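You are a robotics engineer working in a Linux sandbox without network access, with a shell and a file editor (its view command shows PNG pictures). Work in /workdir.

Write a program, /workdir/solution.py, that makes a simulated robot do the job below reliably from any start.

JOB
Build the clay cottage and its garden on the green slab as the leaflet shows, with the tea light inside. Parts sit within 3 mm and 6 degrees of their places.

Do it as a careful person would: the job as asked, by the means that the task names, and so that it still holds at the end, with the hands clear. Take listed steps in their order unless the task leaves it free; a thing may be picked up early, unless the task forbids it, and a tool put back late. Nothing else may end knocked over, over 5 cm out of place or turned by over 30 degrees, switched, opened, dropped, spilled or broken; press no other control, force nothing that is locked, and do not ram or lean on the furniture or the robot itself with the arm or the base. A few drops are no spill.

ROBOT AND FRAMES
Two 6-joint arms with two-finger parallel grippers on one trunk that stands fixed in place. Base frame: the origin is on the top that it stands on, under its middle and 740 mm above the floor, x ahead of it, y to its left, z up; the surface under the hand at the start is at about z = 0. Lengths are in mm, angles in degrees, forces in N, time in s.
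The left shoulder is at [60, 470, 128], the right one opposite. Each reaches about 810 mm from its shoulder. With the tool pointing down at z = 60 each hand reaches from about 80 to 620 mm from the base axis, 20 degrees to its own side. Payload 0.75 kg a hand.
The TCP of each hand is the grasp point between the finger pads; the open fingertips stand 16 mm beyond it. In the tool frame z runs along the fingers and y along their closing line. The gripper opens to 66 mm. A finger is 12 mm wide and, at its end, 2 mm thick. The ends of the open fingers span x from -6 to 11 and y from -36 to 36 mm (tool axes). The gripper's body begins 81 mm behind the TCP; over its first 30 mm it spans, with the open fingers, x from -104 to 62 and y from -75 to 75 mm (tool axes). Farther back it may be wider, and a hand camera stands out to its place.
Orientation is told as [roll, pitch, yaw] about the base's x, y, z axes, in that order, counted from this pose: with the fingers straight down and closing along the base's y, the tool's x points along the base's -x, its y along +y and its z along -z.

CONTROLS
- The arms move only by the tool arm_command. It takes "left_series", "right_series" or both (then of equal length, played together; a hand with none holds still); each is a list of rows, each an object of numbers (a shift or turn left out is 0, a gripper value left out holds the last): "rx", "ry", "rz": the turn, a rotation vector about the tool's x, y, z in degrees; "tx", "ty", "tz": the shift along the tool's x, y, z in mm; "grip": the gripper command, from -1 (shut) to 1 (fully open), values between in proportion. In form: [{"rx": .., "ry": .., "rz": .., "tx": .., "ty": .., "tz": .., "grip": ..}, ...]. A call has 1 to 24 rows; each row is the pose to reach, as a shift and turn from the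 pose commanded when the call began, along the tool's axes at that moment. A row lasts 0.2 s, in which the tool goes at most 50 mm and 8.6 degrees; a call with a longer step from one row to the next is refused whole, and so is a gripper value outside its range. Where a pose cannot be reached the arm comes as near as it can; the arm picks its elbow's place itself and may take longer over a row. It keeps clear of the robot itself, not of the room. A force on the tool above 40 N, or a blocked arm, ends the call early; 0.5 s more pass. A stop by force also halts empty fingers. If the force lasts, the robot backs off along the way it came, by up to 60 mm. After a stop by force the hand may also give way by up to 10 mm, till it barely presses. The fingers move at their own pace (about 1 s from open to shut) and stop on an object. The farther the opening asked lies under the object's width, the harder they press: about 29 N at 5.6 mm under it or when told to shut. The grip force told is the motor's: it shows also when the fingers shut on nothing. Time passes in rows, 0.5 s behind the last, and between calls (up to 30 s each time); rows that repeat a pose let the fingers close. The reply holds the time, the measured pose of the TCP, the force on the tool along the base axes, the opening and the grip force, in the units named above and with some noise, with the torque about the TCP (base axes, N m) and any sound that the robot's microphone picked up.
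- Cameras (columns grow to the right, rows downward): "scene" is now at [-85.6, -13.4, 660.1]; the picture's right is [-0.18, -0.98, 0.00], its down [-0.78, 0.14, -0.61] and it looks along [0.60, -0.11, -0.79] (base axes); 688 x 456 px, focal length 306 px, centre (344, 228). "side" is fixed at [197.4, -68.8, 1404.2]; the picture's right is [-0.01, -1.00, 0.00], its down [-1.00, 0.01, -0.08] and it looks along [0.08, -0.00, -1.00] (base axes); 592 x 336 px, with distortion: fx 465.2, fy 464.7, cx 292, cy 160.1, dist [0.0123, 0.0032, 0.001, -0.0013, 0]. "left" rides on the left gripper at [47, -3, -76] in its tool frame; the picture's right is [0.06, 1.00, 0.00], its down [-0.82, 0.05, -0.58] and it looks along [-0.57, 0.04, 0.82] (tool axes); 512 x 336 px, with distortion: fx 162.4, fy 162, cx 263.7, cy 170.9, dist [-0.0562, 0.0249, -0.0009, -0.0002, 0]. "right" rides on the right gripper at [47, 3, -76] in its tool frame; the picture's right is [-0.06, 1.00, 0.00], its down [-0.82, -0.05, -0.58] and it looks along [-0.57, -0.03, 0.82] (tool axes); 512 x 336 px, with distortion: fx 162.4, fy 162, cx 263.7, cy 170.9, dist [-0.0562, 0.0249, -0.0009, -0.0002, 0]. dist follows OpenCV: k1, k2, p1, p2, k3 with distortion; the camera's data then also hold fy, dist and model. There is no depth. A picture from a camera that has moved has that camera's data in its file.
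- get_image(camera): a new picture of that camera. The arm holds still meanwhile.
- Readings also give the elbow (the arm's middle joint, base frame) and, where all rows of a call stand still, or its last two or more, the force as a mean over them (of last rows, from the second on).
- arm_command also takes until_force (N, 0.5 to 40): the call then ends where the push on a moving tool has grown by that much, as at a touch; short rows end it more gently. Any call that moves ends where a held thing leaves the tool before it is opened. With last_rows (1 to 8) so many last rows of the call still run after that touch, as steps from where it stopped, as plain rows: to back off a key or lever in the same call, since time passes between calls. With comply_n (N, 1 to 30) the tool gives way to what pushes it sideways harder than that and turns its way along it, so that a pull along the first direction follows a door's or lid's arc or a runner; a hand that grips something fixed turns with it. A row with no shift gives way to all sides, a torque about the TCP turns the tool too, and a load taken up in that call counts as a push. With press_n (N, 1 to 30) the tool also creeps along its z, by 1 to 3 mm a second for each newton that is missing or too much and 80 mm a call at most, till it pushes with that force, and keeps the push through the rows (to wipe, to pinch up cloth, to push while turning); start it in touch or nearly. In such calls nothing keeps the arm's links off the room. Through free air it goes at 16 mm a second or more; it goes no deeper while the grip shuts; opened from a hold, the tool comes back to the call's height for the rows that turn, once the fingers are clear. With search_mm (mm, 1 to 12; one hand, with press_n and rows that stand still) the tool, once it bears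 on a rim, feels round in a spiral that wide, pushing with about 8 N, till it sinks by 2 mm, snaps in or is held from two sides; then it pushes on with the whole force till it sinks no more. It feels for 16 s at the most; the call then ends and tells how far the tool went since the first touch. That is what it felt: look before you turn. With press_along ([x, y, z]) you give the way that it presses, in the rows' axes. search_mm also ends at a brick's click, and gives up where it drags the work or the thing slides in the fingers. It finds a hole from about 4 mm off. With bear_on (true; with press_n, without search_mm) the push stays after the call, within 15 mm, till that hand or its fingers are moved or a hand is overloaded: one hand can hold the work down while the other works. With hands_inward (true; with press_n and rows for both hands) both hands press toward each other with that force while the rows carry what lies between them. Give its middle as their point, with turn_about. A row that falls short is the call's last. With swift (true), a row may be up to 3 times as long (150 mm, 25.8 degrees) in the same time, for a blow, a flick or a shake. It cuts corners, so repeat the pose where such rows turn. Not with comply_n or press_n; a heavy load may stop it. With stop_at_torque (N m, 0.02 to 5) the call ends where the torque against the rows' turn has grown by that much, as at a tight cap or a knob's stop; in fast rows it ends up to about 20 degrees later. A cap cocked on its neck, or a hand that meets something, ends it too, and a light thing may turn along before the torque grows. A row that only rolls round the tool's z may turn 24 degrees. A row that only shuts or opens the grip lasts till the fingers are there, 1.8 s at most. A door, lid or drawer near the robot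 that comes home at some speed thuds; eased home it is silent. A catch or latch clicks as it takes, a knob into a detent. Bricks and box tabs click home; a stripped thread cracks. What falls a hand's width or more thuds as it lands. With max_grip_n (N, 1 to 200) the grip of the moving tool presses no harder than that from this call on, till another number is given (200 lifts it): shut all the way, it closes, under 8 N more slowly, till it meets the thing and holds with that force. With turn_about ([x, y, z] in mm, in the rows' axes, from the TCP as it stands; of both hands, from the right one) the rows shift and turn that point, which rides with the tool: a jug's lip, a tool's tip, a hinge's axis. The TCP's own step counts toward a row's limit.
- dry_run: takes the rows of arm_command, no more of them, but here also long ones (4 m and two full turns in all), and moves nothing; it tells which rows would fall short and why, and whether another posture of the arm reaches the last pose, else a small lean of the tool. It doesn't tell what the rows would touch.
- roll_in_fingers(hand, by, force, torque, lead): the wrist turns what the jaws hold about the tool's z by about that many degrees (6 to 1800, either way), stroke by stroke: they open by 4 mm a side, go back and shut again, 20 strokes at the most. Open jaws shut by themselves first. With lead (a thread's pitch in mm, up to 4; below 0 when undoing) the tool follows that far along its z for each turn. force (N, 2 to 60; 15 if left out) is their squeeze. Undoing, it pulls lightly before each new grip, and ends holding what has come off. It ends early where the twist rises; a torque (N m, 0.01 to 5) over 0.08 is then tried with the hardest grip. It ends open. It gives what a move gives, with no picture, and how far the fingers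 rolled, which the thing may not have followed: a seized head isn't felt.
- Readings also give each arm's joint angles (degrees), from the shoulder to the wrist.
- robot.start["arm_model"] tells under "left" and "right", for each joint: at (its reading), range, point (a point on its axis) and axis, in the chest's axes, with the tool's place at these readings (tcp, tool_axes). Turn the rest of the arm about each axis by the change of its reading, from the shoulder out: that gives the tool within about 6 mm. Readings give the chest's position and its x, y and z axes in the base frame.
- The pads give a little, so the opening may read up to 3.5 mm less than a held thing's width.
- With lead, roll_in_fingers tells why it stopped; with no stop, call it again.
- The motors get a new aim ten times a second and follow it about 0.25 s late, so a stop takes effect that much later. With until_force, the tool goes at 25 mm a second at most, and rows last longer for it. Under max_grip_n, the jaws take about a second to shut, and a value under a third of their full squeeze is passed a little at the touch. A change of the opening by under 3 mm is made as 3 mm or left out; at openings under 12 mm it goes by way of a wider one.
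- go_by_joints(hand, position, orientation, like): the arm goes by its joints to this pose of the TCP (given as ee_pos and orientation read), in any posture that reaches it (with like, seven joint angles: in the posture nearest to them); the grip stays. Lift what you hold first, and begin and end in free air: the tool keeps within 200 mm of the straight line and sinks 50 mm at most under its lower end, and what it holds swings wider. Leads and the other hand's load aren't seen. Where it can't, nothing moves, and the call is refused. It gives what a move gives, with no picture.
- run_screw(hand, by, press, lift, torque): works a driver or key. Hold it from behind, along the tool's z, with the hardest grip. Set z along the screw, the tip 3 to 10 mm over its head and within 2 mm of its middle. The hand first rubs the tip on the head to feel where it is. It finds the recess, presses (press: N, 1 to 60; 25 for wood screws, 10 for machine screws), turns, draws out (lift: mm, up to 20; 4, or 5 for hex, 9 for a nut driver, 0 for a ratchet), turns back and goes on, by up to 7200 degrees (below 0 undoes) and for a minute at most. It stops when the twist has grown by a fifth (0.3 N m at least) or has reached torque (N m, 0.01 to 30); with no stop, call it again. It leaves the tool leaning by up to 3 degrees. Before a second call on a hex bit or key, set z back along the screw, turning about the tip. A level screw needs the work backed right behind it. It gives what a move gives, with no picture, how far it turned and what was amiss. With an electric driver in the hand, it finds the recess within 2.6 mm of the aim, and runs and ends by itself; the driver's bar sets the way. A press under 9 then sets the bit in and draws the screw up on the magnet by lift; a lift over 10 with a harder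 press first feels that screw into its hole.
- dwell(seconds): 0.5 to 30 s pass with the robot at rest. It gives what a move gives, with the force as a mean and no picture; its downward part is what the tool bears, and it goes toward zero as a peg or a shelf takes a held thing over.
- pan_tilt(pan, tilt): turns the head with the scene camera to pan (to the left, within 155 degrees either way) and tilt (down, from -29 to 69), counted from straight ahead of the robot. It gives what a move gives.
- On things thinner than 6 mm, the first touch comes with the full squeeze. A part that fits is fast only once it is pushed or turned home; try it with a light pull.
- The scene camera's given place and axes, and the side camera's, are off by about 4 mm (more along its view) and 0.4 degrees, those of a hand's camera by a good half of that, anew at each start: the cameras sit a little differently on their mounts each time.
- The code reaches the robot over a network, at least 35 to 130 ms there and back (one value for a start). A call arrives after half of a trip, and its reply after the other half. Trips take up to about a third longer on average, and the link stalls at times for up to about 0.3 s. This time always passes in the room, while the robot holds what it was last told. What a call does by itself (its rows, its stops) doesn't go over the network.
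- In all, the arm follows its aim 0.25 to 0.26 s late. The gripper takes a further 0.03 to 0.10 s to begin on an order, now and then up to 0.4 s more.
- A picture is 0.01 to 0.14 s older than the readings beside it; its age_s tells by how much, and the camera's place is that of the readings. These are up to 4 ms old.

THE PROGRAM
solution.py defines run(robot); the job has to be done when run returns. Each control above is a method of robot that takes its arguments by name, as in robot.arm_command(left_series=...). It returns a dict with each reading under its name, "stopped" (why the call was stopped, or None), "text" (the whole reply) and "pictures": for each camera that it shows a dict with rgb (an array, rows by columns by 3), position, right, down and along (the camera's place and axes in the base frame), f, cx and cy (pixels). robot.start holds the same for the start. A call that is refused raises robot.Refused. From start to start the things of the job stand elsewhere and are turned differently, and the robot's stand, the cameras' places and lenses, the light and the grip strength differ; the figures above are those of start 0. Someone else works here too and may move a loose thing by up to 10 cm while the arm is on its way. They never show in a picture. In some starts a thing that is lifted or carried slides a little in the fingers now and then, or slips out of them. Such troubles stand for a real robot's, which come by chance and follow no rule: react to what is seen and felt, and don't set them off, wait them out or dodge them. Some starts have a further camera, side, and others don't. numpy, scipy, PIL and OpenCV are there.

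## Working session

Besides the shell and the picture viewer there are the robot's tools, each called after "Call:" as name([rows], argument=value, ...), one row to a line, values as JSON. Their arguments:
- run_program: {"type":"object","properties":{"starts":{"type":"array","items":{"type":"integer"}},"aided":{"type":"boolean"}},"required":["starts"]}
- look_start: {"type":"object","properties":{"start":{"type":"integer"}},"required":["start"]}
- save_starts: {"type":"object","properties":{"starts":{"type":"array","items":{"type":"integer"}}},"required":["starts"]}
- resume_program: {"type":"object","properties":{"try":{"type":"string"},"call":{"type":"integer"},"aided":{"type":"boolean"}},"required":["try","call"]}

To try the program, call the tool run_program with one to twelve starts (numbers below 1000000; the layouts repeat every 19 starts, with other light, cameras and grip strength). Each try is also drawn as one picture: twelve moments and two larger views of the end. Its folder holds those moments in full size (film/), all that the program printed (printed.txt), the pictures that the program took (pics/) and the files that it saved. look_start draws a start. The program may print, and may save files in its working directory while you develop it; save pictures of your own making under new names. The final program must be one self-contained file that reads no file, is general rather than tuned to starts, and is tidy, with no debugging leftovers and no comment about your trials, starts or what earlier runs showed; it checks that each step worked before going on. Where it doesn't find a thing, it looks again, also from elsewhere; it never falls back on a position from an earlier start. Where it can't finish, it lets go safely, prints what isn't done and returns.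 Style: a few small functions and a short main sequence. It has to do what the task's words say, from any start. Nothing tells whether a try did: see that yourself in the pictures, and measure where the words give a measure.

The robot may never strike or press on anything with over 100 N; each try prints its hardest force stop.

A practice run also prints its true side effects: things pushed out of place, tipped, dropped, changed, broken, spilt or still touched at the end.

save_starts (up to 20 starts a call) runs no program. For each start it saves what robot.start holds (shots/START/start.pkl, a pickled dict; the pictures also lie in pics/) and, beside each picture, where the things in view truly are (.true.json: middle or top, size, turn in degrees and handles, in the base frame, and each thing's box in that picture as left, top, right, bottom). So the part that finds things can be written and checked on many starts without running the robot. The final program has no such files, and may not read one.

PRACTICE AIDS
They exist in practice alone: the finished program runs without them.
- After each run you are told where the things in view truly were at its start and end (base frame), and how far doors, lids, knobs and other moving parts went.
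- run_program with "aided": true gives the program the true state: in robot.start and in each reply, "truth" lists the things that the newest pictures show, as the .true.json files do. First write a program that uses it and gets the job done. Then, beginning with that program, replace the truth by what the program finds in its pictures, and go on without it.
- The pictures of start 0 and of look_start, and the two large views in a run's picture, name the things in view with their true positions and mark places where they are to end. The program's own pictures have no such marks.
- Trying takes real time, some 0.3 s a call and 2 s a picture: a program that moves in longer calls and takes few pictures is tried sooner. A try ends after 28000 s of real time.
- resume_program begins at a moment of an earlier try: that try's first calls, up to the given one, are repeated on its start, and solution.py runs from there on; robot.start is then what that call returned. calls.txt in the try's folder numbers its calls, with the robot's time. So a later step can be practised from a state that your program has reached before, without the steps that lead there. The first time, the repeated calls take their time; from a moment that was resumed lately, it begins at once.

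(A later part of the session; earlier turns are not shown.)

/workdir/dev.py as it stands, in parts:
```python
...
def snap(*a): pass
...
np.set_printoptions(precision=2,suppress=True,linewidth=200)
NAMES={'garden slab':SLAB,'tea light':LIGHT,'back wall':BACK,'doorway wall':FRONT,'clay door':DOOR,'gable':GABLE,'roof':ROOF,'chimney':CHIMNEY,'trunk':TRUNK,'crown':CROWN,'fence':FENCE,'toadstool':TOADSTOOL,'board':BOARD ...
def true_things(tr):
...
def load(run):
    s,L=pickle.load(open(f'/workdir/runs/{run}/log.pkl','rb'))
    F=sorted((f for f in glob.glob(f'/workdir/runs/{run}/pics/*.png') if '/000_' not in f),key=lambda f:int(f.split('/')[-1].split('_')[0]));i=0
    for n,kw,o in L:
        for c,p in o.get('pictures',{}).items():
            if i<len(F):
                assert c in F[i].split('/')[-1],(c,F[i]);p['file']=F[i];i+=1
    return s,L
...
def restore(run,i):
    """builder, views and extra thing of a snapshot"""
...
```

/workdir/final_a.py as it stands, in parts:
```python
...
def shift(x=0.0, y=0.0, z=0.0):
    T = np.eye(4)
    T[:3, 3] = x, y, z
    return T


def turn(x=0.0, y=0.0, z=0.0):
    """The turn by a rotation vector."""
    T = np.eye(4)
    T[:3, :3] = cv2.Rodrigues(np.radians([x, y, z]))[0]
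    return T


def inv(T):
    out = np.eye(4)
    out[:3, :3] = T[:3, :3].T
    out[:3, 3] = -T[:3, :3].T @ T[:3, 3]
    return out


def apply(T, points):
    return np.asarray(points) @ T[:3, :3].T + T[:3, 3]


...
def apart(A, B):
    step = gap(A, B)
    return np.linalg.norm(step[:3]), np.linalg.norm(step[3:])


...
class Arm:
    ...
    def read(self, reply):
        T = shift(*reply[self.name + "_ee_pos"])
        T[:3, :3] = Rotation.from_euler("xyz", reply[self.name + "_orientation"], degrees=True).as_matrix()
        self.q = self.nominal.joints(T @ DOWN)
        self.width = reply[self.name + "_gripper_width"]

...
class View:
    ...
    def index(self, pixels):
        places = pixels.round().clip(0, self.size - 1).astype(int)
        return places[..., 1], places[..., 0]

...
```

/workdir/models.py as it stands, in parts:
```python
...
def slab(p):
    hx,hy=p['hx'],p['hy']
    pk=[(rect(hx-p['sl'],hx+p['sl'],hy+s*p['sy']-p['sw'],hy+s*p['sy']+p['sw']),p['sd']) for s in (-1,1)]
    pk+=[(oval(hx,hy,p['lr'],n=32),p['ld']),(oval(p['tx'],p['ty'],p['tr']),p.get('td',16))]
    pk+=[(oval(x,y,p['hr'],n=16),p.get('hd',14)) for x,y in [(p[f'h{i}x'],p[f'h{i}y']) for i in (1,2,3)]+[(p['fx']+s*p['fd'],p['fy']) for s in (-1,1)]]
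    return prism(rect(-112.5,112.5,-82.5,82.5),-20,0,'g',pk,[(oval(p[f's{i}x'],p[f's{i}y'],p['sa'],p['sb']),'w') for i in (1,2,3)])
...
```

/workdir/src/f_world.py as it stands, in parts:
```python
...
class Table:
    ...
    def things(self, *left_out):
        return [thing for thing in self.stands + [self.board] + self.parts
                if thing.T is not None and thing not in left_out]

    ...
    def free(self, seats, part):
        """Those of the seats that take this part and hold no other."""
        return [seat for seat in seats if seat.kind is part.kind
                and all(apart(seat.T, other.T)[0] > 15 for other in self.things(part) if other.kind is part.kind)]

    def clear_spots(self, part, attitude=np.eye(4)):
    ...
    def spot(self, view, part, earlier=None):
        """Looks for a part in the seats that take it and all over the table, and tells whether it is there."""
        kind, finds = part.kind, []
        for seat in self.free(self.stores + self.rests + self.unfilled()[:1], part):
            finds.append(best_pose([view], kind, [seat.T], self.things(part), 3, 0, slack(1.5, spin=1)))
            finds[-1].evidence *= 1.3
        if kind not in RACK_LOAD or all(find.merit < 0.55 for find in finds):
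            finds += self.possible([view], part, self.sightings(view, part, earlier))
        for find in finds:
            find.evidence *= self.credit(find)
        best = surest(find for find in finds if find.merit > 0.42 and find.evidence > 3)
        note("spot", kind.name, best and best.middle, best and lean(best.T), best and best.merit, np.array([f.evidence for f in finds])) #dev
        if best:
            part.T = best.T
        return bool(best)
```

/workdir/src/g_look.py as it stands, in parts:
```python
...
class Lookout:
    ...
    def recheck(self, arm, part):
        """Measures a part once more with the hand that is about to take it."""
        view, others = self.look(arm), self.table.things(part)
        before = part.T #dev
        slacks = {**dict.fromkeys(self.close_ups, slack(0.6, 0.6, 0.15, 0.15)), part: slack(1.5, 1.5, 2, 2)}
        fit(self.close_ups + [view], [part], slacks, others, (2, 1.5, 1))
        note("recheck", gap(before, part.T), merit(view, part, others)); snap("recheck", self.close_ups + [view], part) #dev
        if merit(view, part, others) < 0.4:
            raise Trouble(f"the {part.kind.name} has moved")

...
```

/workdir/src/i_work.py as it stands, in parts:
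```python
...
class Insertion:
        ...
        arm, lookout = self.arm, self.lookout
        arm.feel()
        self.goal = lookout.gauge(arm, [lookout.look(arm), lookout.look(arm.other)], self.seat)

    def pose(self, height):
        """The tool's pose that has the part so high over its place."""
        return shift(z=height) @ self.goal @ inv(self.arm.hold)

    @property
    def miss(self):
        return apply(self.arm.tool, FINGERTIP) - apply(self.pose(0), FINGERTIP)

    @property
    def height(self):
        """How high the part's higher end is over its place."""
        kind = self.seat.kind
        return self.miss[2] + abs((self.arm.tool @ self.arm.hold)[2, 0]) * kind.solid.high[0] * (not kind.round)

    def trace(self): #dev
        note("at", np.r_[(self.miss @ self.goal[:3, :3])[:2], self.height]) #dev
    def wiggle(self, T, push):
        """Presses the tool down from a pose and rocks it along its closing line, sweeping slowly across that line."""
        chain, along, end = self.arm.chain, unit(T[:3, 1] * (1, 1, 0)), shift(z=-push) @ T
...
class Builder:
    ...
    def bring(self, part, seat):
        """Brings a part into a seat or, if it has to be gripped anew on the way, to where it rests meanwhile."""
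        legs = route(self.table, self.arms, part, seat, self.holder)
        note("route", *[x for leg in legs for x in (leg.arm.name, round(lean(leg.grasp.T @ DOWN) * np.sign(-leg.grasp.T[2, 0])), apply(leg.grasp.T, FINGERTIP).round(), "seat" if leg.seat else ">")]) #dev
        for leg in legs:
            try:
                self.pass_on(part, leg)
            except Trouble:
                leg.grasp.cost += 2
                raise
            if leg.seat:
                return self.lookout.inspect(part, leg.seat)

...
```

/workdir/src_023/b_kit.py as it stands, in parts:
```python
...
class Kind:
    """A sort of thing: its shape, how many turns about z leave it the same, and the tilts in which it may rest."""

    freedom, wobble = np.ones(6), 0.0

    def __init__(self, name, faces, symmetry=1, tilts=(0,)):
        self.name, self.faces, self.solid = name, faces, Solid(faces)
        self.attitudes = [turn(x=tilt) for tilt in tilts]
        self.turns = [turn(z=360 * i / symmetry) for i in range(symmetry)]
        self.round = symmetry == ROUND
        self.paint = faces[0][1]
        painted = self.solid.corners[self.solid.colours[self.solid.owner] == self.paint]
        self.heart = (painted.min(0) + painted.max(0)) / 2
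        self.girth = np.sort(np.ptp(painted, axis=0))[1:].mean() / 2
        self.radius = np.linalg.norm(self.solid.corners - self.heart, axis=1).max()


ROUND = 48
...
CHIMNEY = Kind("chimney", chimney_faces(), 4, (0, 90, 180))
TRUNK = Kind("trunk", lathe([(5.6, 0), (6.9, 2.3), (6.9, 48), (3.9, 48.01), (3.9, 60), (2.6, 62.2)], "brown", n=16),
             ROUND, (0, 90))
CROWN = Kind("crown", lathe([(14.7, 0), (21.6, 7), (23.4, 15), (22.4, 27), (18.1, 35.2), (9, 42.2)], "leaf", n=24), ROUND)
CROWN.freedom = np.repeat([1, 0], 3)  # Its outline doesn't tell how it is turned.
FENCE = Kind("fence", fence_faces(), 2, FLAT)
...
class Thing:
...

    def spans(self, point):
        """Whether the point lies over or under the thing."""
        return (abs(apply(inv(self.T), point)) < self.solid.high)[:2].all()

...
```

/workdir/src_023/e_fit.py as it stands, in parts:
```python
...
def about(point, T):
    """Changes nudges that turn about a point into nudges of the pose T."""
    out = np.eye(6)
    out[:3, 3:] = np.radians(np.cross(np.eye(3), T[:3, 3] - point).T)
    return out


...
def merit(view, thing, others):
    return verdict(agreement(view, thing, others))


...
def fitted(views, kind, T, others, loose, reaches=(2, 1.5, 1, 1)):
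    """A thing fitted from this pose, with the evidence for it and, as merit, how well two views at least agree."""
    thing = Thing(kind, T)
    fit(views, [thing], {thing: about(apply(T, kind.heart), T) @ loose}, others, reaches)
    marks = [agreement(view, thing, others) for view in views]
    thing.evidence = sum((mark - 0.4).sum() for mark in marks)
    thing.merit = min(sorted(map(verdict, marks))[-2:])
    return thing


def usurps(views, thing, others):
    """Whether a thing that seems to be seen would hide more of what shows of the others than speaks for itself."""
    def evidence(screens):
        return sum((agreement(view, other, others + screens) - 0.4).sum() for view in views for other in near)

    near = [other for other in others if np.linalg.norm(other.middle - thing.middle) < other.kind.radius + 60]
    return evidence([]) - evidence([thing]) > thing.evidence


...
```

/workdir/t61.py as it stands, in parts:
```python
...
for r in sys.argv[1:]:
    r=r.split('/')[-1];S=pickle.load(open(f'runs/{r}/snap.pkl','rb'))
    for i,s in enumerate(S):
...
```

View /workdir/v/m.png

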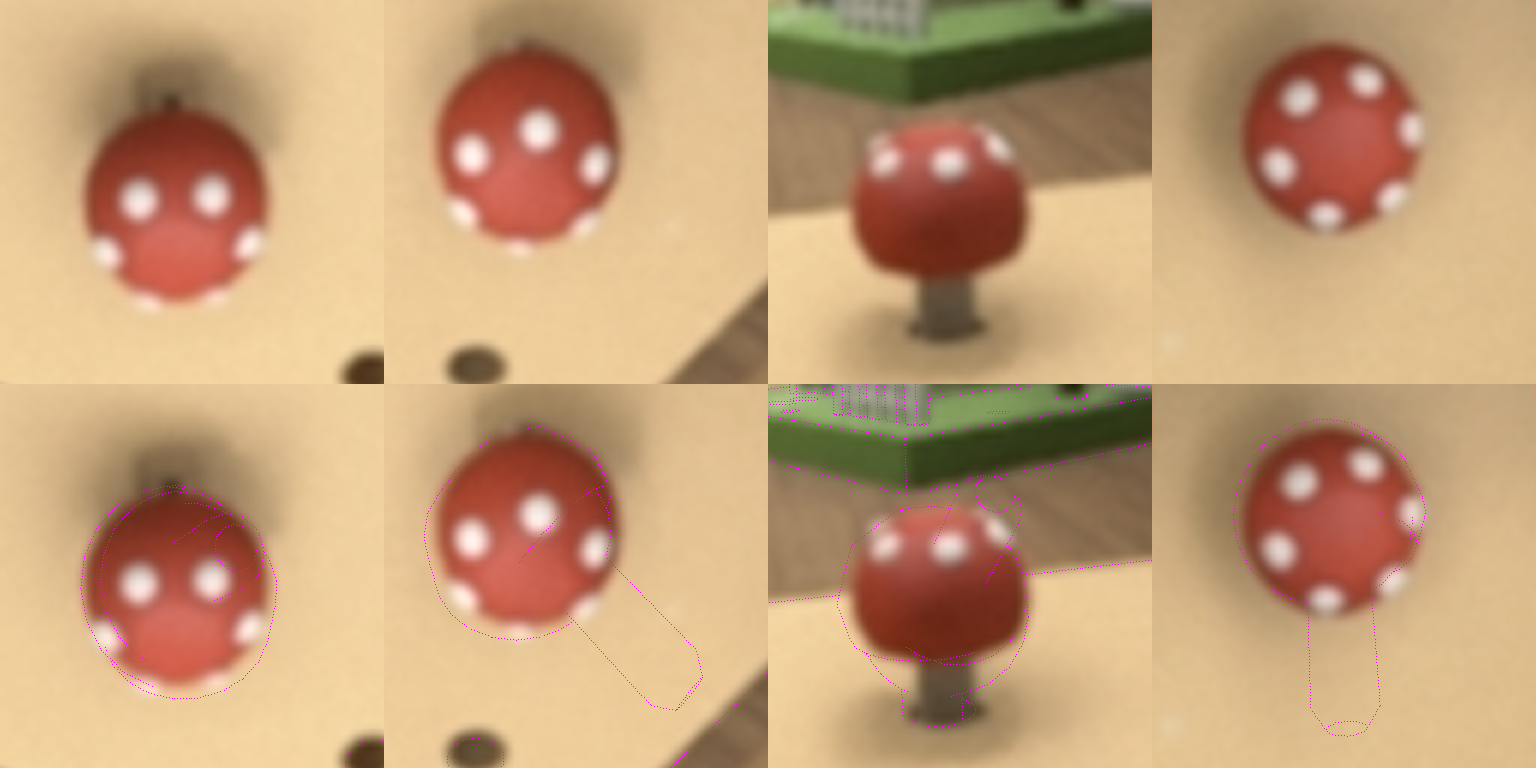

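```bash
cd /workdir && cp -r src src_027 && python - <<'E'
def sub(p,old,new):
    s=open(p).read();assert s.count(old)==1,(p,old);open(p,'w').write(s.replace(old,new))
sub('src/e_fit.py','''    """Whether a thing that seems to be seen would hide more of what shows of the others than speaks for itself."""
''','''    """Whether a thing that seems to be seen is in another's very place, or would hide more of what shows of the
    others than speaks for itself."""
''')
sub('src/e_fit.py','''    return evidence([]) - evidence([thing]) > thing.evidence
''','''    return (any(np.linalg.norm(other.heart - thing.heart) < 12 for other in near if other.kind.paint == thing.kind.paint)
            or evidence([]) - evidence([thing]) > thing.evidence)
''')
sub('src/b_kit.py','''    def spans(self, point):
''','''    @property
    def heart(self):
        """The middle of what has its main colour."""
        return apply(self.T, self.kind.heart)

    def spans(self, point):
''')
sub('src/e_fit.py',"about(apply(T, kind.heart), T) @ loose","about(thing.heart, T) @ loose")
sub('src/b_kit.py',"    freedom, wobble = np.ones(6), 0.0\n","    freedom, wobble, faintness = np.ones(6), 0.0, 0.0\n")
sub('src/b_kit.py','''             ROUND, (0, 90))
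''','''             ROUND, (0, 90))
CHIMNEY.faintness = TRUNK.faintness = 0.11  # From above, brown clay hardly stands out from the wood.
''')
sub('src/g_look.py',"        if merit(view, part, others) < 0.4:\n","        if merit(view, part, others) < 0.4 - part.kind.faintness:\n")
sub('src/i_work.py',"leg.grasp.cost += 2\n","leg.grasp.cost += 2 + leg.grasp.cost / 2\n")
E
cat > t63.py <<'E'
"""survey snapshots: re-spot all parts, compare with the true start"""
from dev import *
import dev
for r in sys.argv[1:]:
    r=r.split('/')[-1];S=pickle.load(open(f'runs/{r}/snap.pkl','rb'));i=[s['tag'] for s in S].index('survey')
    B,V,x=restore(r,i);W=B.table;n=int(r.split('start')[1])%19
    tr=[]
    for d in glob.glob('shots/*'):
        if d.split('/')[1].isdigit() and int(d.split('/')[1])%19==n:
            for f in glob.glob(d+'/pics/*.true.json'): tr+=json.load(open(f))['things']
    sl=[t for t in tr if 'garden slab' in t['name']][0];M=shift(*sl['centre'])@turn(z=sl['yaw'])@shift(z=10)@inv(W.slab.T)
    def errs():
        out=[]
        for p in W.parts:
            if p.T is None: out.append(p.kind.name+':None');continue
            e=min(np.linalg.norm(apply(M,p.middle)-t['centre']) for t in tr if any(k in t['name'] and v is p.kind for k,v in NAMES.items()))
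            dup=any(q is not p and q.T is not None and np.linalg.norm(q.heart-p.heart)<12 for q in W.parts)
            if e>14 or dup: out.append('%s:%d%s'%(p.kind.name,e,'dup'*dup))
        return out
    old=errs()
    for p in W.parts[5:]: p.T=None
    for p in W.parts: W.spot(V[0],p)
    print(r,old,'->',errs(),flush=True)
E
time ./par.sh t63.py runs/027_start* runs/022_start* runs/021_start* | sort
```

```text
021_start114 [] -> []
021_start115 [] -> []
021_start119 [] -> []
021_start120 ['toadstool:16'] -> ['toadstool:16']
021_start121 [] -> []
021_start122 [] -> []
021_start124 [] -> []
021_start126 [] -> []
021_start128 [] -> []
021_start129 [] -> []
022_start135 [] -> []
022_start136 [] -> []
022_start137 [] -> []
022_start139 ['toadstool:17'] -> ['toadstool:17']
022_start142 [] -> []
022_start144 [] -> []
022_start146 [] -> []
022_start149 ['trunk:22'] -> ['trunk:22']
022_start150 [] -> []
022_start151 ['toadstool:11dup', 'toadstool:0dup'] -> ['toadstool:11dup', 'toadstool:0dup']
027_start181 [] -> []
027_start182 ['toadstool:17'] -> ['toadstool:17']
027_start183 [] -> []
027_start184 [] -> []
027_start185 [] -> []
027_start186 ['toadstool:11dup', 'toadstool:1dup'] -> ['toadstool:11dup', 'toadstool:1dup']
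027_start187 [] -> []
027_start188 [] -> []
027_start189 ['toadstool:14'] -> ['toadstool:14']
027_start192 ['trunk:22'] -> ['trunk:22']
real	4m8.106s
user	8m2.743s
sys	0m2.898s
```

```bash
cd /workdir && grep -h "spot trunk\|locate trunk" runs/027_start192/notes.txt runs/022_start149/notes.txt | cut -c1-170; grep -h -m3 "spot toad" runs/027_start186/notes.txt runs/022_start151/notes.txt runs/027_start189/notes.txt| cut -c1-170; grep -h "spot" runs/02[127]*/notes.txt | grep "toad\|chim" | sed 's/.*(//' | awk '{print $1}' | sort -n | awk '{a[NR]=$1} END{for(i=NR-25;i<=NR;i++) printf a[i]" "}'
```

```text
[89] spot trunk (458.4 -397.7 34) 90.00 0.68 (11.8 0.4 13.2 1 1.8 8.5)
[466] locate trunk (442 -385.4 44) 0.56 0.67 from (458.4 -397.7 34) #81
[77] spot trunk (460 -395.1 34) 90.00 0.68 (9.5 1.2 10.4 0 -1.1 1.4)
[434] locate trunk (443.8 -383.1 43.5) 0.49 0.64 from (460 -395.1 34) #76
[77] spot toadstool (162 -308.2 26.6) 135.00 0.61 (10 -8.1 -7.8 -7 -6.2 -7.7 12.1 8.9 10.9 12.3 11.1)
[77] spot toadstool (275.5 -352.6 44.6) 135.00 0.61 (10 -8.1 -7.8 -7 -6.2 -7.7 8.9 10.9 11.1 8.1 11.7)
[77] spot toadstool (278 -353.8 33.8) 0.00 0.68 (10 -8.1 -7.8 -7 -6.2 -7.7 8.9 8.1 6.6 6.5 7) #2
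[77] spot toadstool (133.8 -277.1 17.6) 135.00 0.64 (10.1 -7.4 -7.7 -7.7 -6.6 -5.8 12.8 12.5 7.7 10.8 7.8)
[77] spot toadstool (271.6 -396.2 44.6) 135.00 0.63 (10.1 -7.4 -7.7 -7.7 -6.6 -5.8 12.5 7.7 10.8 7.8 8.6)
[77] spot toadstool (273.4 -397 33.8) 0.00 0.67 (10.1 -7.4 -7.7 -7.7 -6.6 -5.8 7.7 7.8 6.1 -0.1) #2
[78] spot toadstool (126.2 -281.2 17.6) 135.00 0.69 (12.8 -7.5 -6.9 -7.5 -6.6 -5.4 11.6 14.8 7.9 11.8 12.6)
[78] spot toadstool (266.4 -401.6 33.8) 0.00 0.74 (12.8 -7.5 -6.9 -7.5 -6.6 -5.4 11.6 7.9 11.8 9.9 6.9)
[78] spot toadstool (145.3 -135.4 9.1) 71.00 0.68 (-7.5 -6.9 -7.5 -6.6 -5.4 7.9 6.9 4.3 1.3 6.1) #2
-6 -6 -6 -5.8 -5.7 -5.7 -5.7 0 0 0 0 5.2 5.9 6.1 6.1 8.5 10 10 10 10.1 10.1 10.1 12.3 12.3 12.8 12.8 
```

```bash
cd /workdir && python - <<'E'
def sub(p,old,new):
    s=open(p).read();assert s.count(old)==1,(p,old);open(p,'w').write(s.replace(old,new))
sub('src/f_world.py',"finds[-1].evidence *= 1.3","finds[-1].evidence *= 1.6")
sub('src/f_world.py','''        return [seat for seat in seats if seat.kind is part.kind
                and all(apart(seat.T, other.T)[0] > 15 for other in self.things(part) if other.kind is part.kind)]
''','''        hearts = [other.heart for other in self.things(part) if other.kind is part.kind]
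        return [seat for seat in seats if seat.kind is part.kind
                and all(np.linalg.norm(apply(seat.T, seat.kind.heart) - heart) > 15 for heart in hearts)]
''')
E
./par.sh t63.py 027_start186 027_start192 022_start149 022_start151 027_start189 021_start120| sort; ./mk.sh
```

```text
021_start120 ['toadstool:16'] -> ['toadstool:16']
022_start149 ['trunk:22'] -> []
022_start151 ['toadstool:11dup', 'toadstool:0dup'] -> ['toadstool:16']
027_start186 ['toadstool:11dup', 'toadstool:1dup'] -> []
027_start189 ['toadstool:14'] -> ['toadstool:14']
027_start192 ['trunk:22'] -> []
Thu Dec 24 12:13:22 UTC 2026
```

Call:
run_program(starts=[207,205,206,204,194,195,197,199,226,208], aided=false)

```text
start 207: the program ran to its end; ended at 1319 s after 730 calls; force stops 0; side effects: none; picture: runs/028_start207/film.png
truly, at the start (base frame, mm): green clay garden slab middle [404.0, 17.0, 19.0], turned -179.0 degrees; battery tea light middle [152.0, -215.0, 17.0], turned 31.0 degrees; cottage back wall middle [476.0, 230.0, 46.0], turned -90.0 degrees; cottage doorway wall middle [421.0, 230.0, 46.0], turned -90.0 degrees; blue clay door middle [256.0, 230.0, 42.0], turned -90.0 degrees; cottage gable wall middle [366.0, 230.0, 57.0], turned -90.0 degrees; cottage gable wall middle [311.0, 230.0, 57.0], turned -90.0 degrees; red clay roof middle [456.0, -210.0, 41.0], turned -90.0 degrees; square clay chimney middle [566.0, -435.0, 10.0], turned 105.0 degrees; clay tree trunk middle [446.0, -385.0, 44.0], turned -90.0 degrees; clay tree crown middle [341.0, -200.0, 30.0], turned -90.0 degrees; white clay fence middle [381.0, -355.0, 36.0], turned -90.0 degrees; red clay toadstool middle [248.0, -46.0, 27.0], turned 0.0 degrees; red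 clay toadstool middle [210.0, -328.0, 27.0], turned -142.0 degrees; red clay toadstool middle [189.0, -270.0, 18.0], turned 81.0 degrees; slab rack middle [371.0, 230.0, 18.0], turned -90.0 degrees
truly, at the end (base frame, mm): green clay garden slab middle [404.0, 17.0, 19.0], turned -179.0 degrees; battery tea light middle [435.0, 0.0, 40.0], turned -80.0 degrees; cottage back wall middle [435.0, -32.0, 49.0], turned 1.0 degrees; cottage doorway wall middle [434.0, 32.0, 49.0], turned -179.0 degrees; blue clay door middle [448.0, 32.0, 40.0], turned 1.0 degrees; cottage gable wall middle [478.0, 1.0, 71.0], turned -89.0 degrees; cottage gable wall middle [392.0, -1.0, 71.0], turned -89.0 degrees; red clay roof middle [435.0, 0.0, 103.0], turned -179.0 degrees; square clay chimney middle [409.0, 0.0, 139.0], turned 91.0 degrees; clay tree trunk middle [327.0, -19.0, 46.0], turned 24.0 degrees; clay tree crown middle [327.0, -19.0, 84.0], turned -172.0 degrees; white clay fence middle [345.0, 74.0, 38.0], turned 1.0 degrees; red clay toadstool middle [491.0, 74.0, 35.0], turned -22.0 degrees; red clay toadstool middle [316.0, 33.0, 35.0], turned -110.0 degrees; red clay toadstool middle [406.0, 84.0, 35.0], turned 33.0 degrees; garden pieces block middle [361.0, -355.0, 18.0], turned -90.0 degrees
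The cottage and its garden are built.

start 205: the program ran to its end; ended at 1441 s after 766 calls; force stops 0; side effects: none; picture: runs/028_start205/film.png
truly, at the start (base frame, mm): green clay garden slab middle [325.0, 8.0, 19.0], turned -63.0 degrees; battery tea light middle [64.0, -181.0, 17.0], turned 96.0 degrees; cottage back wall middle [426.0, 230.0, 46.0], turned -90.0 degrees; cottage doorway wall middle [371.0, 230.0, 46.0], turned -90.0 degrees; blue clay door middle [206.0, 230.0, 42.0], turned -90.0 degrees; cottage gable wall middle [316.0, 230.0, 57.0], turned -90.0 degrees; cottage gable wall middle [261.0, 230.0, 57.0], turned -90.0 degrees; red clay roof middle [406.0, -210.0, 41.0], turned -90.0 degrees; square clay chimney middle [435.0, -463.0, 10.0], turned 172.0 degrees; clay tree trunk middle [396.0, -385.0, 44.0], turned -90.0 degrees; clay tree crown middle [291.0, -200.0, 30.0], turned -90.0 degrees; white clay fence middle [331.0, -355.0, 36.0], turned -90.0 degrees; red clay toadstool middle [158.0, -306.0, 27.0], turned 35.0 degrees; red clay toadstool middle [220.0, -216.0, 27.0], turned 118.0 degrees; red clay toadstool middle [276.0, -355.0, 33.0], turned -90.0 degrees; cottage ware board middle [321.0, 0.0, 5.0], turned -90.0 degrees
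truly, at the end (base frame, mm): green clay garden slab middle [325.0, 9.0, 19.0], turned -63.0 degrees; battery tea light middle [328.0, 44.0, 40.0], turned -20.0 degrees; cottage back wall middle [357.0, 58.0, 49.0], turned -63.0 degrees; cottage doorway wall middle [300.0, 29.0, 49.0], turned -63.0 degrees; blue clay door middle [293.0, 42.0, 40.0], turned -63.0 degrees; cottage gable wall middle [348.0, 5.0, 71.0], turned 27.0 degrees; cottage gable wall middle [309.0, 82.0, 71.0], turned 27.0 degrees; red clay roof middle [329.0, 44.0, 103.0], turned -63.0 degrees; square clay chimney middle [341.0, 21.0, 139.0], turned 27.0 degrees; clay tree trunk middle [392.0, -45.0, 46.0], turned 44.0 degrees; clay tree crown middle [392.0, -45.0, 84.0], turned -131.0 degrees; white clay fence middle [300.0, -69.0, 38.0], turned 117.0 degrees; red clay toadstool middle [264.0, -19.0, 35.0], turned -133.0 degrees; red clay toadstool middle [237.0, 63.0, 35.0], turned -1.0 degrees; red clay toadstool middle [349.0, -78.0, 35.0], turned 169.0 degrees; garden pieces block middle [312.0, -354.0, 18.0], turned -90.0 degrees
The cottage and its garden are built.

start 206: the program ran to its end; ended at 1328 s after 713 calls; force stops 0; side effects: none; picture: runs/028_start206/film.png
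truly, at the start (base frame, mm): green clay garden slab middle [361.0, 0.0, 19.0], turned -90.0 degrees; battery tea light middle [239.0, 11.0, 26.0], turned 11.0 degrees; cottage back wall middle [476.0, 230.0, 46.0], turned -90.0 degrees; cottage doorway wall middle [421.0, 230.0, 46.0], turned -90.0 degrees; blue clay door middle [256.0, 230.0, 42.0], turned -90.0 degrees; cottage gable wall middle [366.0, 230.0, 57.0], turned -90.0 degrees; cottage gable wall middle [311.0, 230.0, 57.0], turned -90.0 degrees; red clay roof middle [456.0, -210.0, 41.0], turned -90.0 degrees; square clay chimney middle [568.0, -326.0, 10.0], turned -92.0 degrees; clay tree trunk middle [446.0, -385.0, 44.0], turned -90.0 degrees; clay tree crown middle [341.0, -200.0, 30.0], turned -90.0 degrees; white clay fence middle [381.0, -355.0, 36.0], turned -90.0 degrees; red clay toadstool middle [172.0, -202.0, 18.0], turned 35.0 degrees; red clay toadstool middle [253.0, -221.0, 27.0], turned -173.0 degrees; red clay toadstool middle [170.0, -321.0, 18.0], turned -50.0 degrees; slab rack middle [371.0, 230.0, 18.0], turned -90.0 degrees
truly, at the end (base frame, mm): green clay garden slab middle [361.0, 0.0, 19.0], turned -90.0 degrees; battery tea light middle [380.0, 30.0, 40.0], turned 10.0 degrees; cottage back wall middle [411.0, 30.0, 49.0], turned -90.0 degrees; cottage doorway wall middle [347.0, 30.0, 49.0], turned -90.0 degrees; blue clay door middle [348.0, 44.0, 40.0], turned -90.0 degrees; cottage gable wall middle [380.0, -13.0, 71.0], turned 0.0 degrees; cottage gable wall middle [380.0, 72.0, 71.0], turned 0.0 degrees; red clay roof middle [380.0, 31.0, 103.0], turned -90.0 degrees; square clay chimney middle [380.0, 5.0, 139.0], turned 89.0 degrees; clay tree trunk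 middle [396.0, -78.0, 46.0], turned 22.0 degrees; clay tree crown middle [396.0, -78.0, 84.0], turned -143.0 degrees; white clay fence middle [303.0, -58.0, 38.0], turned 90.0 degrees; red clay toadstool middle [294.0, 4.0, 35.0], turned -146.0 degrees; red clay toadstool middle [306.0, 88.0, 35.0], turned 75.0 degrees; red clay toadstool middle [344.0, -88.0, 35.0], turned 172.0 degrees; garden pieces block middle [361.0, -355.0, 18.0], turned -90.0 degrees
Trying again: the chimney is not to be made out in the fingers.
The cottage and its garden are built.

start 204: the program ran to its end; ended at 1515 s after 805 calls; force stops 0; side effects: none; picture: runs/028_start204/film.png
truly, at the start (base frame, mm): green clay garden slab middle [378.0, -58.0, 19.0], turned -95.0 degrees; battery tea light middle [227.0, -102.0, 26.0], turned 38.0 degrees; cottage back wall middle [476.0, 180.0, 46.0], turned -90.0 degrees; cottage doorway wall middle [421.0, 180.0, 46.0], turned -90.0 degrees; blue clay door middle [256.0, 180.0, 42.0], turned -90.0 degrees; cottage gable wall middle [366.0, 180.0, 57.0], turned -90.0 degrees; cottage gable wall middle [311.0, 180.0, 57.0], turned -90.0 degrees; red clay roof middle [456.0, -260.0, 41.0], turned -90.0 degrees; square clay chimney middle [378.0, -533.0, 16.0], turned -12.0 degrees; clay tree trunk middle [446.0, -435.0, 44.0], turned -90.0 degrees; clay tree crown middle [341.0, -250.0, 30.0], turned -90.0 degrees; white clay fence middle [381.0, -405.0, 36.0], turned -90.0 degrees; red clay toadstool middle [177.0, -381.0, 18.0], turned 7.0 degrees; red clay toadstool middle [209.0, -449.0, 27.0], turned -16.0 degrees; red clay toadstool middle [164.0, -330.0, 18.0], turned 170.0 degrees; slab rack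 middle [371.0, 180.0, 18.0], turned -90.0 degrees
truly, at the end (base frame, mm): green clay garden slab middle [378.0, -58.0, 19.0], turned -95.0 degrees; battery tea light middle [399.0, -29.0, 40.0], turned -43.0 degrees; cottage back wall middle [430.0, -32.0, 49.0], turned -95.0 degrees; cottage doorway wall middle [366.0, -27.0, 49.0], turned -95.0 degrees; blue clay door middle [368.0, -13.0, 40.0], turned -95.0 degrees; cottage gable wall middle [394.0, -72.0, 71.0], turned -5.0 degrees; cottage gable wall middle [402.0, 13.0, 71.0], turned -5.0 degrees; red clay roof middle [398.0, -29.0, 103.0], turned -95.0 degrees; square clay chimney middle [396.0, -55.0, 139.0], turned 175.0 degrees; clay tree trunk middle [406.0, -139.0, 46.0], turned 25.0 degrees; clay tree crown middle [406.0, -139.0, 84.0], turned 18.0 degrees; white clay fence middle [315.0, -110.0, 38.0], turned 85.0 degrees; red clay toadstool middle [311.0, -50.0, 35.0], turned 131.0 degrees; red clay toadstool middle [353.0, -144.0, 35.0], turned 132.0 degrees; red clay toadstool middle [331.0, 35.0, 35.0], turned -131.0 degrees; garden pieces block middle [361.0, -405.0, 18.0], turned -90.0 degrees
Trying again: the right arm didn't get there (out of reach).
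Trying again: the toadstool has shifted in the fingers.
Trying again: the toadstool has shifted in the fingers.
The cottage and its garden are built.

start 194: the program ran to its end; ended at 1464 s after 804 calls; force stops 0; side effects: none; picture: runs/028_start194/film.png
truly, at the start (base frame, mm): green clay garden slab middle [385.0, 11.0, 19.0], turned 100.0 degrees; battery tea light middle [116.0, -192.0, 17.0], turned -58.0 degrees; cottage back wall middle [476.0, 230.0, 46.0], turned -90.0 degrees; cottage doorway wall middle [421.0, 230.0, 46.0], turned -90.0 degrees; blue clay door middle [256.0, 230.0, 42.0], turned -90.0 degrees; cottage gable wall middle [366.0, 230.0, 57.0], turned -90.0 degrees; cottage gable wall middle [311.0, 230.0, 57.0], turned -90.0 degrees; red clay roof middle [456.0, -210.0, 41.0], turned -90.0 degrees; square clay chimney middle [555.0, -301.0, 16.0], turned 64.0 degrees; clay tree trunk middle [446.0, -385.0, 44.0], turned -90.0 degrees; clay tree crown middle [341.0, -200.0, 30.0], turned -90.0 degrees; white clay fence middle [381.0, -355.0, 36.0], turned -90.0 degrees; red clay toadstool middle [171.0, -326.0, 18.0], turned 80.0 degrees; red clay toadstool middle [195.0, -441.0, 18.0], turned -145.0 degrees; red clay toadstool middle [199.0, -392.0, 18.0], turned -147.0 degrees; garden pieces block middle [361.0, -355.0, 18.0], turned -90.0 degrees
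truly, at the end (base frame, mm): green clay garden slab middle [385.0, 11.0, 19.0], turned 100.0 degrees; battery tea light middle [373.0, -22.0, 40.0], turned -122.0 degrees; cottage back wall middle [341.0, -27.0, 49.0], turned -80.0 degrees; cottage doorway wall middle [404.0, -16.0, 49.0], turned 100.0 degrees; blue clay door middle [407.0, -30.0, 40.0], turned -80.0 degrees; cottage gable wall middle [380.0, -64.0, 71.0], turned 10.0 degrees; cottage gable wall middle [364.0, 20.0, 71.0], turned 10.0 degrees; red clay roof middle [372.0, -21.0, 103.0], turned 100.0 degrees; square clay chimney middle [367.0, 4.0, 139.0], turned -170.0 degrees; clay tree trunk middle [337.0, 82.0, 46.0], turned -19.0 degrees; clay tree crown middle [337.0, 82.0, 84.0], turned 152.0 degrees; white clay fence middle [433.0, 78.0, 38.0], turned 100.0 degrees; red clay toadstool middle [388.0, 101.0, 35.0], turned -140.0 degrees; red clay toadstool middle [454.0, -66.0, 35.0], turned 140.0 degrees; red clay toadstool middle [452.0, 20.0, 35.0], turned 40.0 degrees; garden pieces block middle [360.0, -355.0, 18.0], turned -90.0 degrees
The cottage and its garden are built.

start 195: the program ran to its end; ended at 1425 s after 749 calls; force stops 0; side effects: none; picture: runs/028_start195/film.png
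truly, at the start (base frame, mm): green clay garden slab middle [311.0, -50.0, 19.0], turned -90.0 degrees; battery tea light middle [70.0, -131.0, 17.0], turned 130.0 degrees; cottage back wall middle [426.0, 180.0, 46.0], turned -90.0 degrees; cottage doorway wall middle [371.0, 180.0, 46.0], turned -90.0 degrees; blue clay door middle [206.0, 180.0, 42.0], turned -90.0 degrees; cottage gable wall middle [316.0, 180.0, 57.0], turned -90.0 degrees; cottage gable wall middle [261.0, 180.0, 57.0], turned -90.0 degrees; red clay roof middle [406.0, -260.0, 41.0], turned -90.0 degrees; square clay chimney middle [471.0, -388.0, 25.0], turned 56.0 degrees; clay tree trunk middle [396.0, -435.0, 44.0], turned -90.0 degrees; clay tree crown middle [291.0, -250.0, 30.0], turned -90.0 degrees; white clay fence middle [331.0, -405.0, 36.0], turned -90.0 degrees; red clay toadstool middle [148.0, -244.0, 18.0], turned -2.0 degrees; red clay toadstool middle [215.0, -212.0, 27.0], turned 65.0 degrees; red clay toadstool middle [147.0, -342.0, 18.0], turned -105.0 degrees; slab rack middle [321.0, 180.0, 18.0], turned -90.0 degrees
truly, at the end (base frame, mm): green clay garden slab middle [311.0, -50.0, 19.0], turned -90.0 degrees; battery tea light middle [329.0, -19.0, 40.0], turned 107.0 degrees; cottage back wall middle [361.0, -20.0, 49.0], turned -90.0 degrees; cottage doorway wall middle [297.0, -20.0, 49.0], turned -90.0 degrees; blue clay door middle [297.0, -5.0, 40.0], turned 90.0 degrees; cottage gable wall middle [329.0, -63.0, 71.0], turned 0.0 degrees; cottage gable wall middle [329.0, 23.0, 71.0], turned 0.0 degrees; red clay roof middle [329.0, -19.0, 103.0], turned -90.0 degrees; square clay chimney middle [329.0, -46.0, 139.0], turned 179.0 degrees; clay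 tree trunk middle [346.0, -127.0, 46.0], turned 11.0 degrees; clay tree crown middle [346.0, -127.0, 84.0], turned -128.0 degrees; white clay fence middle [253.0, -107.0, 38.0], turned 90.0 degrees; red clay toadstool middle [244.0, -46.0, 35.0], turned 146.0 degrees; red clay toadstool middle [255.0, 39.0, 35.0], turned -77.0 degrees; red clay toadstool middle [293.0, -138.0, 35.0], turned 68.0 degrees; garden pieces block middle [311.0, -405.0, 18.0], turned -90.0 degrees
Trying again: the right arm didn't get there (out of reach).
The cottage and its garden are built.

start 197: the program ran to its end; ended at 1340 s after 728 calls; force stops 0; side effects: none; picture: runs/028_start197/film.png
truly, at the start (base frame, mm): green clay garden slab middle [409.0, 14.0, 19.0], turned -101.0 degrees; battery tea light middle [230.0, 9.0, 26.0], turned 70.0 degrees; cottage back wall middle [476.0, 230.0, 46.0], turned -90.0 degrees; cottage doorway wall middle [421.0, 230.0, 46.0], turned -90.0 degrees; blue clay door middle [256.0, 230.0, 42.0], turned -90.0 degrees; cottage gable wall middle [366.0, 230.0, 57.0], turned -90.0 degrees; cottage gable wall middle [311.0, 230.0, 57.0], turned -90.0 degrees; red clay roof middle [456.0, -210.0, 41.0], turned -90.0 degrees; square clay chimney middle [530.0, -367.0, 25.0], turned 5.0 degrees; clay tree trunk middle [446.0, -385.0, 44.0], turned -90.0 degrees; clay tree crown middle [341.0, -200.0, 30.0], turned -90.0 degrees; white clay fence middle [381.0, -355.0, 36.0], turned -90.0 degrees; red clay toadstool middle [186.0, -163.0, 18.0], turned -47.0 degrees; red clay toadstool middle [164.0, -317.0, 18.0], turned 109.0 degrees; red clay toadstool middle [326.0, -355.0, 33.0], turned -90.0 degrees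; slab rack middle [371.0, 230.0, 18.0], turned -90.0 degrees
truly, at the end (base frame, mm): green clay garden slab middle [409.0, 14.0, 19.0], turned -101.0 degrees; battery tea light middle [432.0, 41.0, 40.0], turned -161.0 degrees; cottage back wall middle [464.0, 34.0, 49.0], turned -101.0 degrees; cottage doorway wall middle [401.0, 46.0, 49.0], turned -101.0 degrees; blue clay door middle [404.0, 61.0, 40.0], turned -101.0 degrees; cottage gable wall middle [425.0, -2.0, 71.0], turned -11.0 degrees; cottage gable wall middle [441.0, 82.0, 71.0], turned -11.0 degrees; red clay roof middle [433.0, 41.0, 103.0], turned -101.0 degrees; square clay chimney middle [428.0, 16.0, 139.0], turned -11.0 degrees; clay tree trunk middle [429.0, -69.0, 46.0], turned 22.0 degrees; clay tree crown middle [429.0, -68.0, 84.0], turned -154.0 degrees; white clay fence middle [341.0, -31.0, 38.0], turned 79.0 degrees; red clay toadstool middle [372.0, 111.0, 35.0], turned 11.0 degrees; red clay toadstool middle [375.0, -68.0, 35.0], turned -35.0 degrees; red clay toadstool middle [343.0, 30.0, 35.0], turned -55.0 degrees; garden pieces block middle [361.0, -355.0, 18.0], turned -90.0 degrees
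The cottage and its garden are built.

start 199: the program ran to its end; ended at 1566 s after 819 calls; force stops 0; side effects: none; picture: runs/028_start199/film.png
truly, at the start (base frame, mm): green clay garden slab middle [357.0, -35.0, 19.0], turned 107.0 degrees; battery tea light middle [108.0, -10.0, 17.0], turned 177.0 degrees; cottage back wall middle [426.0, 180.0, 46.0], turned -90.0 degrees; cottage doorway wall middle [371.0, 180.0, 46.0], turned -90.0 degrees; blue clay door middle [206.0, 180.0, 42.0], turned -90.0 degrees; cottage gable wall middle [316.0, 180.0, 57.0], turned -90.0 degrees; cottage gable wall middle [261.0, 180.0, 57.0], turned -90.0 degrees; red clay roof middle [406.0, -260.0, 41.0], turned -90.0 degrees; square clay chimney middle [518.0, -322.0, 16.0], turned -130.0 degrees; clay tree trunk middle [396.0, -435.0, 44.0], turned -90.0 degrees; clay tree crown middle [291.0, -250.0, 30.0], turned -90.0 degrees; white clay fence middle [331.0, -405.0, 36.0], turned -90.0 degrees; red clay toadstool middle [151.0, -181.0, 18.0], turned 105.0 degrees; red clay toadstool middle [115.0, -362.0, 18.0], turned -84.0 degrees; red clay toadstool middle [132.0, -228.0, 13.0], turned -80.0 degrees; garden pieces block middle [311.0, -405.0, 18.0], turned -90.0 degrees
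truly, at the end (base frame, mm): green clay garden slab middle [357.0, -35.0, 19.0], turned 107.0 degrees; battery tea light middle [349.0, -69.0, 40.0], turned -171.0 degrees; cottage back wall middle [318.0, -78.0, 49.0], turned -73.0 degrees; cottage doorway wall middle [379.0, -59.0, 49.0], turned 107.0 degrees; blue clay door middle [384.0, -73.0, 40.0], turned -73.0 degrees; cottage gable wall middle [361.0, -110.0, 71.0], turned -163.0 degrees; cottage gable wall middle [336.0, -27.0, 71.0], turned -163.0 degrees; red clay roof middle [349.0, -68.0, 103.0], turned 107.0 degrees; square clay chimney middle [341.0, -43.0, 139.0], turned 17.0 degrees; clay tree trunk middle [301.0, 29.0, 46.0], turned -8.0 degrees; clay tree crown middle [300.0, 29.0, 84.0], turned 122.0 degrees; white clay fence middle [396.0, 38.0, 38.0], turned 107.0 degrees; red clay toadstool middle [348.0, 54.0, 35.0], turned 107.0 degrees; red clay toadstool middle [435.0, -103.0, 35.0], turned 157.0 degrees; red clay toadstool middle [422.0, -18.0, 35.0], turned 12.0 degrees; garden pieces block middle [310.0, -405.0, 18.0], turned -90.0 degrees
The cottage and its garden are built.

start 226: the program ran to its end; ended at 1384 s after 724 calls; force stops 0; side effects: none; picture: runs/028_start226/film.png
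truly, at the start (base frame, mm): green clay garden slab middle [404.0, 17.0, 19.0], turned -179.0 degrees; battery tea light middle [151.0, -215.0, 17.0], turned 31.0 degrees; cottage back wall middle [476.0, 230.0, 46.0], turned -90.0 degrees; cottage doorway wall middle [421.0, 230.0, 46.0], turned -90.0 degrees; blue clay door middle [256.0, 230.0, 42.0], turned -90.0 degrees; cottage gable wall middle [366.0, 230.0, 57.0], turned -90.0 degrees; cottage gable wall middle [311.0, 230.0, 57.0], turned -90.0 degrees; red clay roof middle [456.0, -210.0, 41.0], turned -90.0 degrees; square clay chimney middle [566.0, -435.0, 10.0], turned 104.0 degrees; clay tree trunk middle [446.0, -385.0, 44.0], turned -90.0 degrees; clay tree crown middle [341.0, -200.0, 30.0], turned -90.0 degrees; white clay fence middle [381.0, -355.0, 36.0], turned -90.0 degrees; red clay toadstool middle [248.0, -46.0, 27.0], turned -1.0 degrees; red clay toadstool middle [210.0, -328.0, 27.0], turned -142.0 degrees; red clay toadstool middle [189.0, -270.0, 18.0], turned 81.0 degrees; slab rack middle [371.0, 230.0, 18.0], turned -90.0 degrees
truly, at the end (base frame, mm): green clay garden slab middle [404.0, 17.0, 19.0], turned -179.0 degrees; battery tea light middle [435.0, 0.0, 40.0], turned -86.0 degrees; cottage back wall middle [435.0, -33.0, 49.0], turned 1.0 degrees; cottage doorway wall middle [434.0, 31.0, 49.0], turned -179.0 degrees; blue clay door middle [447.0, 31.0, 40.0], turned 1.0 degrees; cottage gable wall middle [478.0, 0.0, 71.0], turned -89.0 degrees; cottage gable wall middle [392.0, -2.0, 71.0], turned -89.0 degrees; red clay roof middle [435.0, -1.0, 103.0], turned -179.0 degrees; square clay chimney middle [408.0, -1.0, 139.0], turned 91.0 degrees; clay tree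 trunk middle [327.0, -19.0, 46.0], turned 23.0 degrees; clay tree crown middle [327.0, -19.0, 84.0], turned -179.0 degrees; white clay fence middle [345.0, 74.0, 38.0], turned 1.0 degrees; red clay toadstool middle [492.0, 73.0, 35.0], turned -29.0 degrees; red clay toadstool middle [316.0, 33.0, 35.0], turned -109.0 degrees; red clay toadstool middle [406.0, 83.0, 35.0], turned 35.0 degrees; garden pieces block middle [360.0, -355.0, 18.0], turned -90.0 degrees
The cottage and its garden are built.

start 208: the program ran to its end; ended at 1459 s after 772 calls; force stops 0; side effects: none; picture: runs/028_start208/film.png
truly, at the start (base frame, mm): green clay garden slab middle [363.0, -51.0, 19.0], turned -173.0 degrees; battery tea light middle [73.0, -134.0, 17.0], turned -115.0 degrees; cottage back wall middle [426.0, 180.0, 46.0], turned -90.0 degrees; cottage doorway wall middle [371.0, 180.0, 46.0], turned -90.0 degrees; blue clay door middle [206.0, 180.0, 42.0], turned -90.0 degrees; cottage gable wall middle [316.0, 180.0, 57.0], turned -90.0 degrees; cottage gable wall middle [261.0, 180.0, 57.0], turned -90.0 degrees; red clay roof middle [406.0, -260.0, 41.0], turned -90.0 degrees; square clay chimney middle [511.0, -326.0, 16.0], turned 113.0 degrees; clay tree trunk middle [396.0, -435.0, 44.0], turned -90.0 degrees; clay tree crown middle [291.0, -250.0, 30.0], turned -90.0 degrees; white clay fence middle [331.0, -405.0, 36.0], turned -90.0 degrees; red clay toadstool middle [142.0, -138.0, 18.0], turned -118.0 degrees; red clay toadstool middle [137.0, -288.0, 9.0], turned -101.0 degrees; red clay toadstool middle [276.0, -405.0, 33.0], turned -90.0 degrees; slab rack middle [321.0, 180.0, 18.0], turned -90.0 degrees
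truly, at the end (base frame, mm): green clay garden slab middle [363.0, -51.0, 19.0], turned -173.0 degrees; battery tea light middle [395.0, -66.0, 40.0], turned -120.0 degrees; cottage back wall middle [399.0, -98.0, 49.0], turned -173.0 degrees; cottage doorway wall middle [392.0, -34.0, 49.0], turned -173.0 degrees; blue clay door middle [405.0, -32.0, 40.0], turned -173.0 degrees; cottage gable wall middle [439.0, -61.0, 71.0], turned -83.0 degrees; cottage gable wall middle [353.0, -71.0, 71.0], turned -83.0 degrees; red clay roof middle [395.0, -66.0, 103.0], turned -173.0 degrees; square clay chimney middle [370.0, -69.0, 139.0], turned 7.0 degrees; clay tree trunk middle [290.0, -95.0, 46.0], turned 38.0 degrees; clay tree crown middle [290.0, -94.0, 84.0], turned 172.0 degrees; white clay fence middle [299.0, 0.0, 38.0], turned 7.0 degrees; red clay toadstool middle [444.0, 14.0, 35.0], turned -70.0 degrees; red clay toadstool middle [359.0, 16.0, 35.0], turned 31.0 degrees; red clay toadstool middle [274.0, -43.0, 35.0], turned 17.0 degrees; garden pieces block middle [310.0, -405.0, 18.0], turned -90.0 degrees
The cottage and its garden are built.
```

```bash
cd /workdir; awk '/FILL chimney/{f=1} /FILL trunk/{f=0} f' runs/028_start206/notes.txt | grep -v "refresh\|stand merit\|over gate" | sed 's/ corr.*#/ #/' | cut -c1-150 | head -40; grep -B4 "TROUBLE the toad" runs/028_start204/notes.txt | grep -v "refresh\|stand merit" | sed 's/ corr.*#/ #/' | cut -c1-150
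```

```text
[379] ==== FILL chimney
[386] reconcile 0.53 0.52 56.98 50.65
[386] locate chimney (567.3 -321.5 10.4) 90.49 0.53 from (567.2 -320.4 10) #67
[386] route right -80 (0 0 22) seat
[392] recheck (0.2 0.52 -0.1 -0.23 0.18 -0.2) 0.57 #68
[394] at grasp (-0.4 0.14 0.5 -0.13 0 0.01)
[395] shut 19.40 (-0.66 0.06 0.14 -0.13 0 0.01)
[403] gauge slip (-1.2 -0.2 -1.2 0 0.1 0) merit 0.30 off (0.7 1 27 0.4 -1 -0.5) #69
[403] TROUBLE the chimney is not to be made out in the fingers
[410] ==== FILL chimney
[410] route right -80 (0 0 22) seat
[416] gauge slip (-1.1 -0.1 0 0 1.5 0) merit 0.47 off (0.2 2.2 27.6 -1.7 2.4 0.6) #71
[419] gauge slip (-0.2 -0.1 -0.8 0 -1.1 0) merit 0.53 off (0.6 0.8 16.6 -0.1 -1.2 0.4) #72
[420] at (-0.5 -0.7 5.9)
[422] gauge slip (0.01 0.01 0.26 0 0.27 0) merit 0.54 off (-0.6 0.1 6.6 -0.3 -0.1 -0.5) #73
[422] at (-0.6 0.2 6.7)
[425] gauge slip (0.08 0.01 -0.01 0 0.12 0) merit 0.56 off (-0.53 -0.22 0.06 -0.25 0.69 -0.62) #74
[425] at (-0.25 -0.11 0.09)
[429] inspect 0.52 (-0.48 -0.1 0.31 -0.35 0 -0.42) #75
[709] at (-1 -2.8 12.8)
[712] gauge slip (-2.6 -0.1 0.7 0.2 -4.2 -0.8) merit 0.62 off (1.7 -2.5 12.2 -1.5 -3.8 0) #129
[712] at (0 -1.9 12.1)
[712] TROUBLE the toadstool has shifted in the fingers
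--
[719] ==== FILL toadstool
[719] route right -7 (0 2 24) seat
[725] gauge slip (-5.7 4.2 -1.2 -8.2 -12 -2.6) merit 0.73 off (8.2 5.7 28.4 8.1 -12.7 0) #131
[725] TROUBLE the toadstool has shifted in the fingers
```

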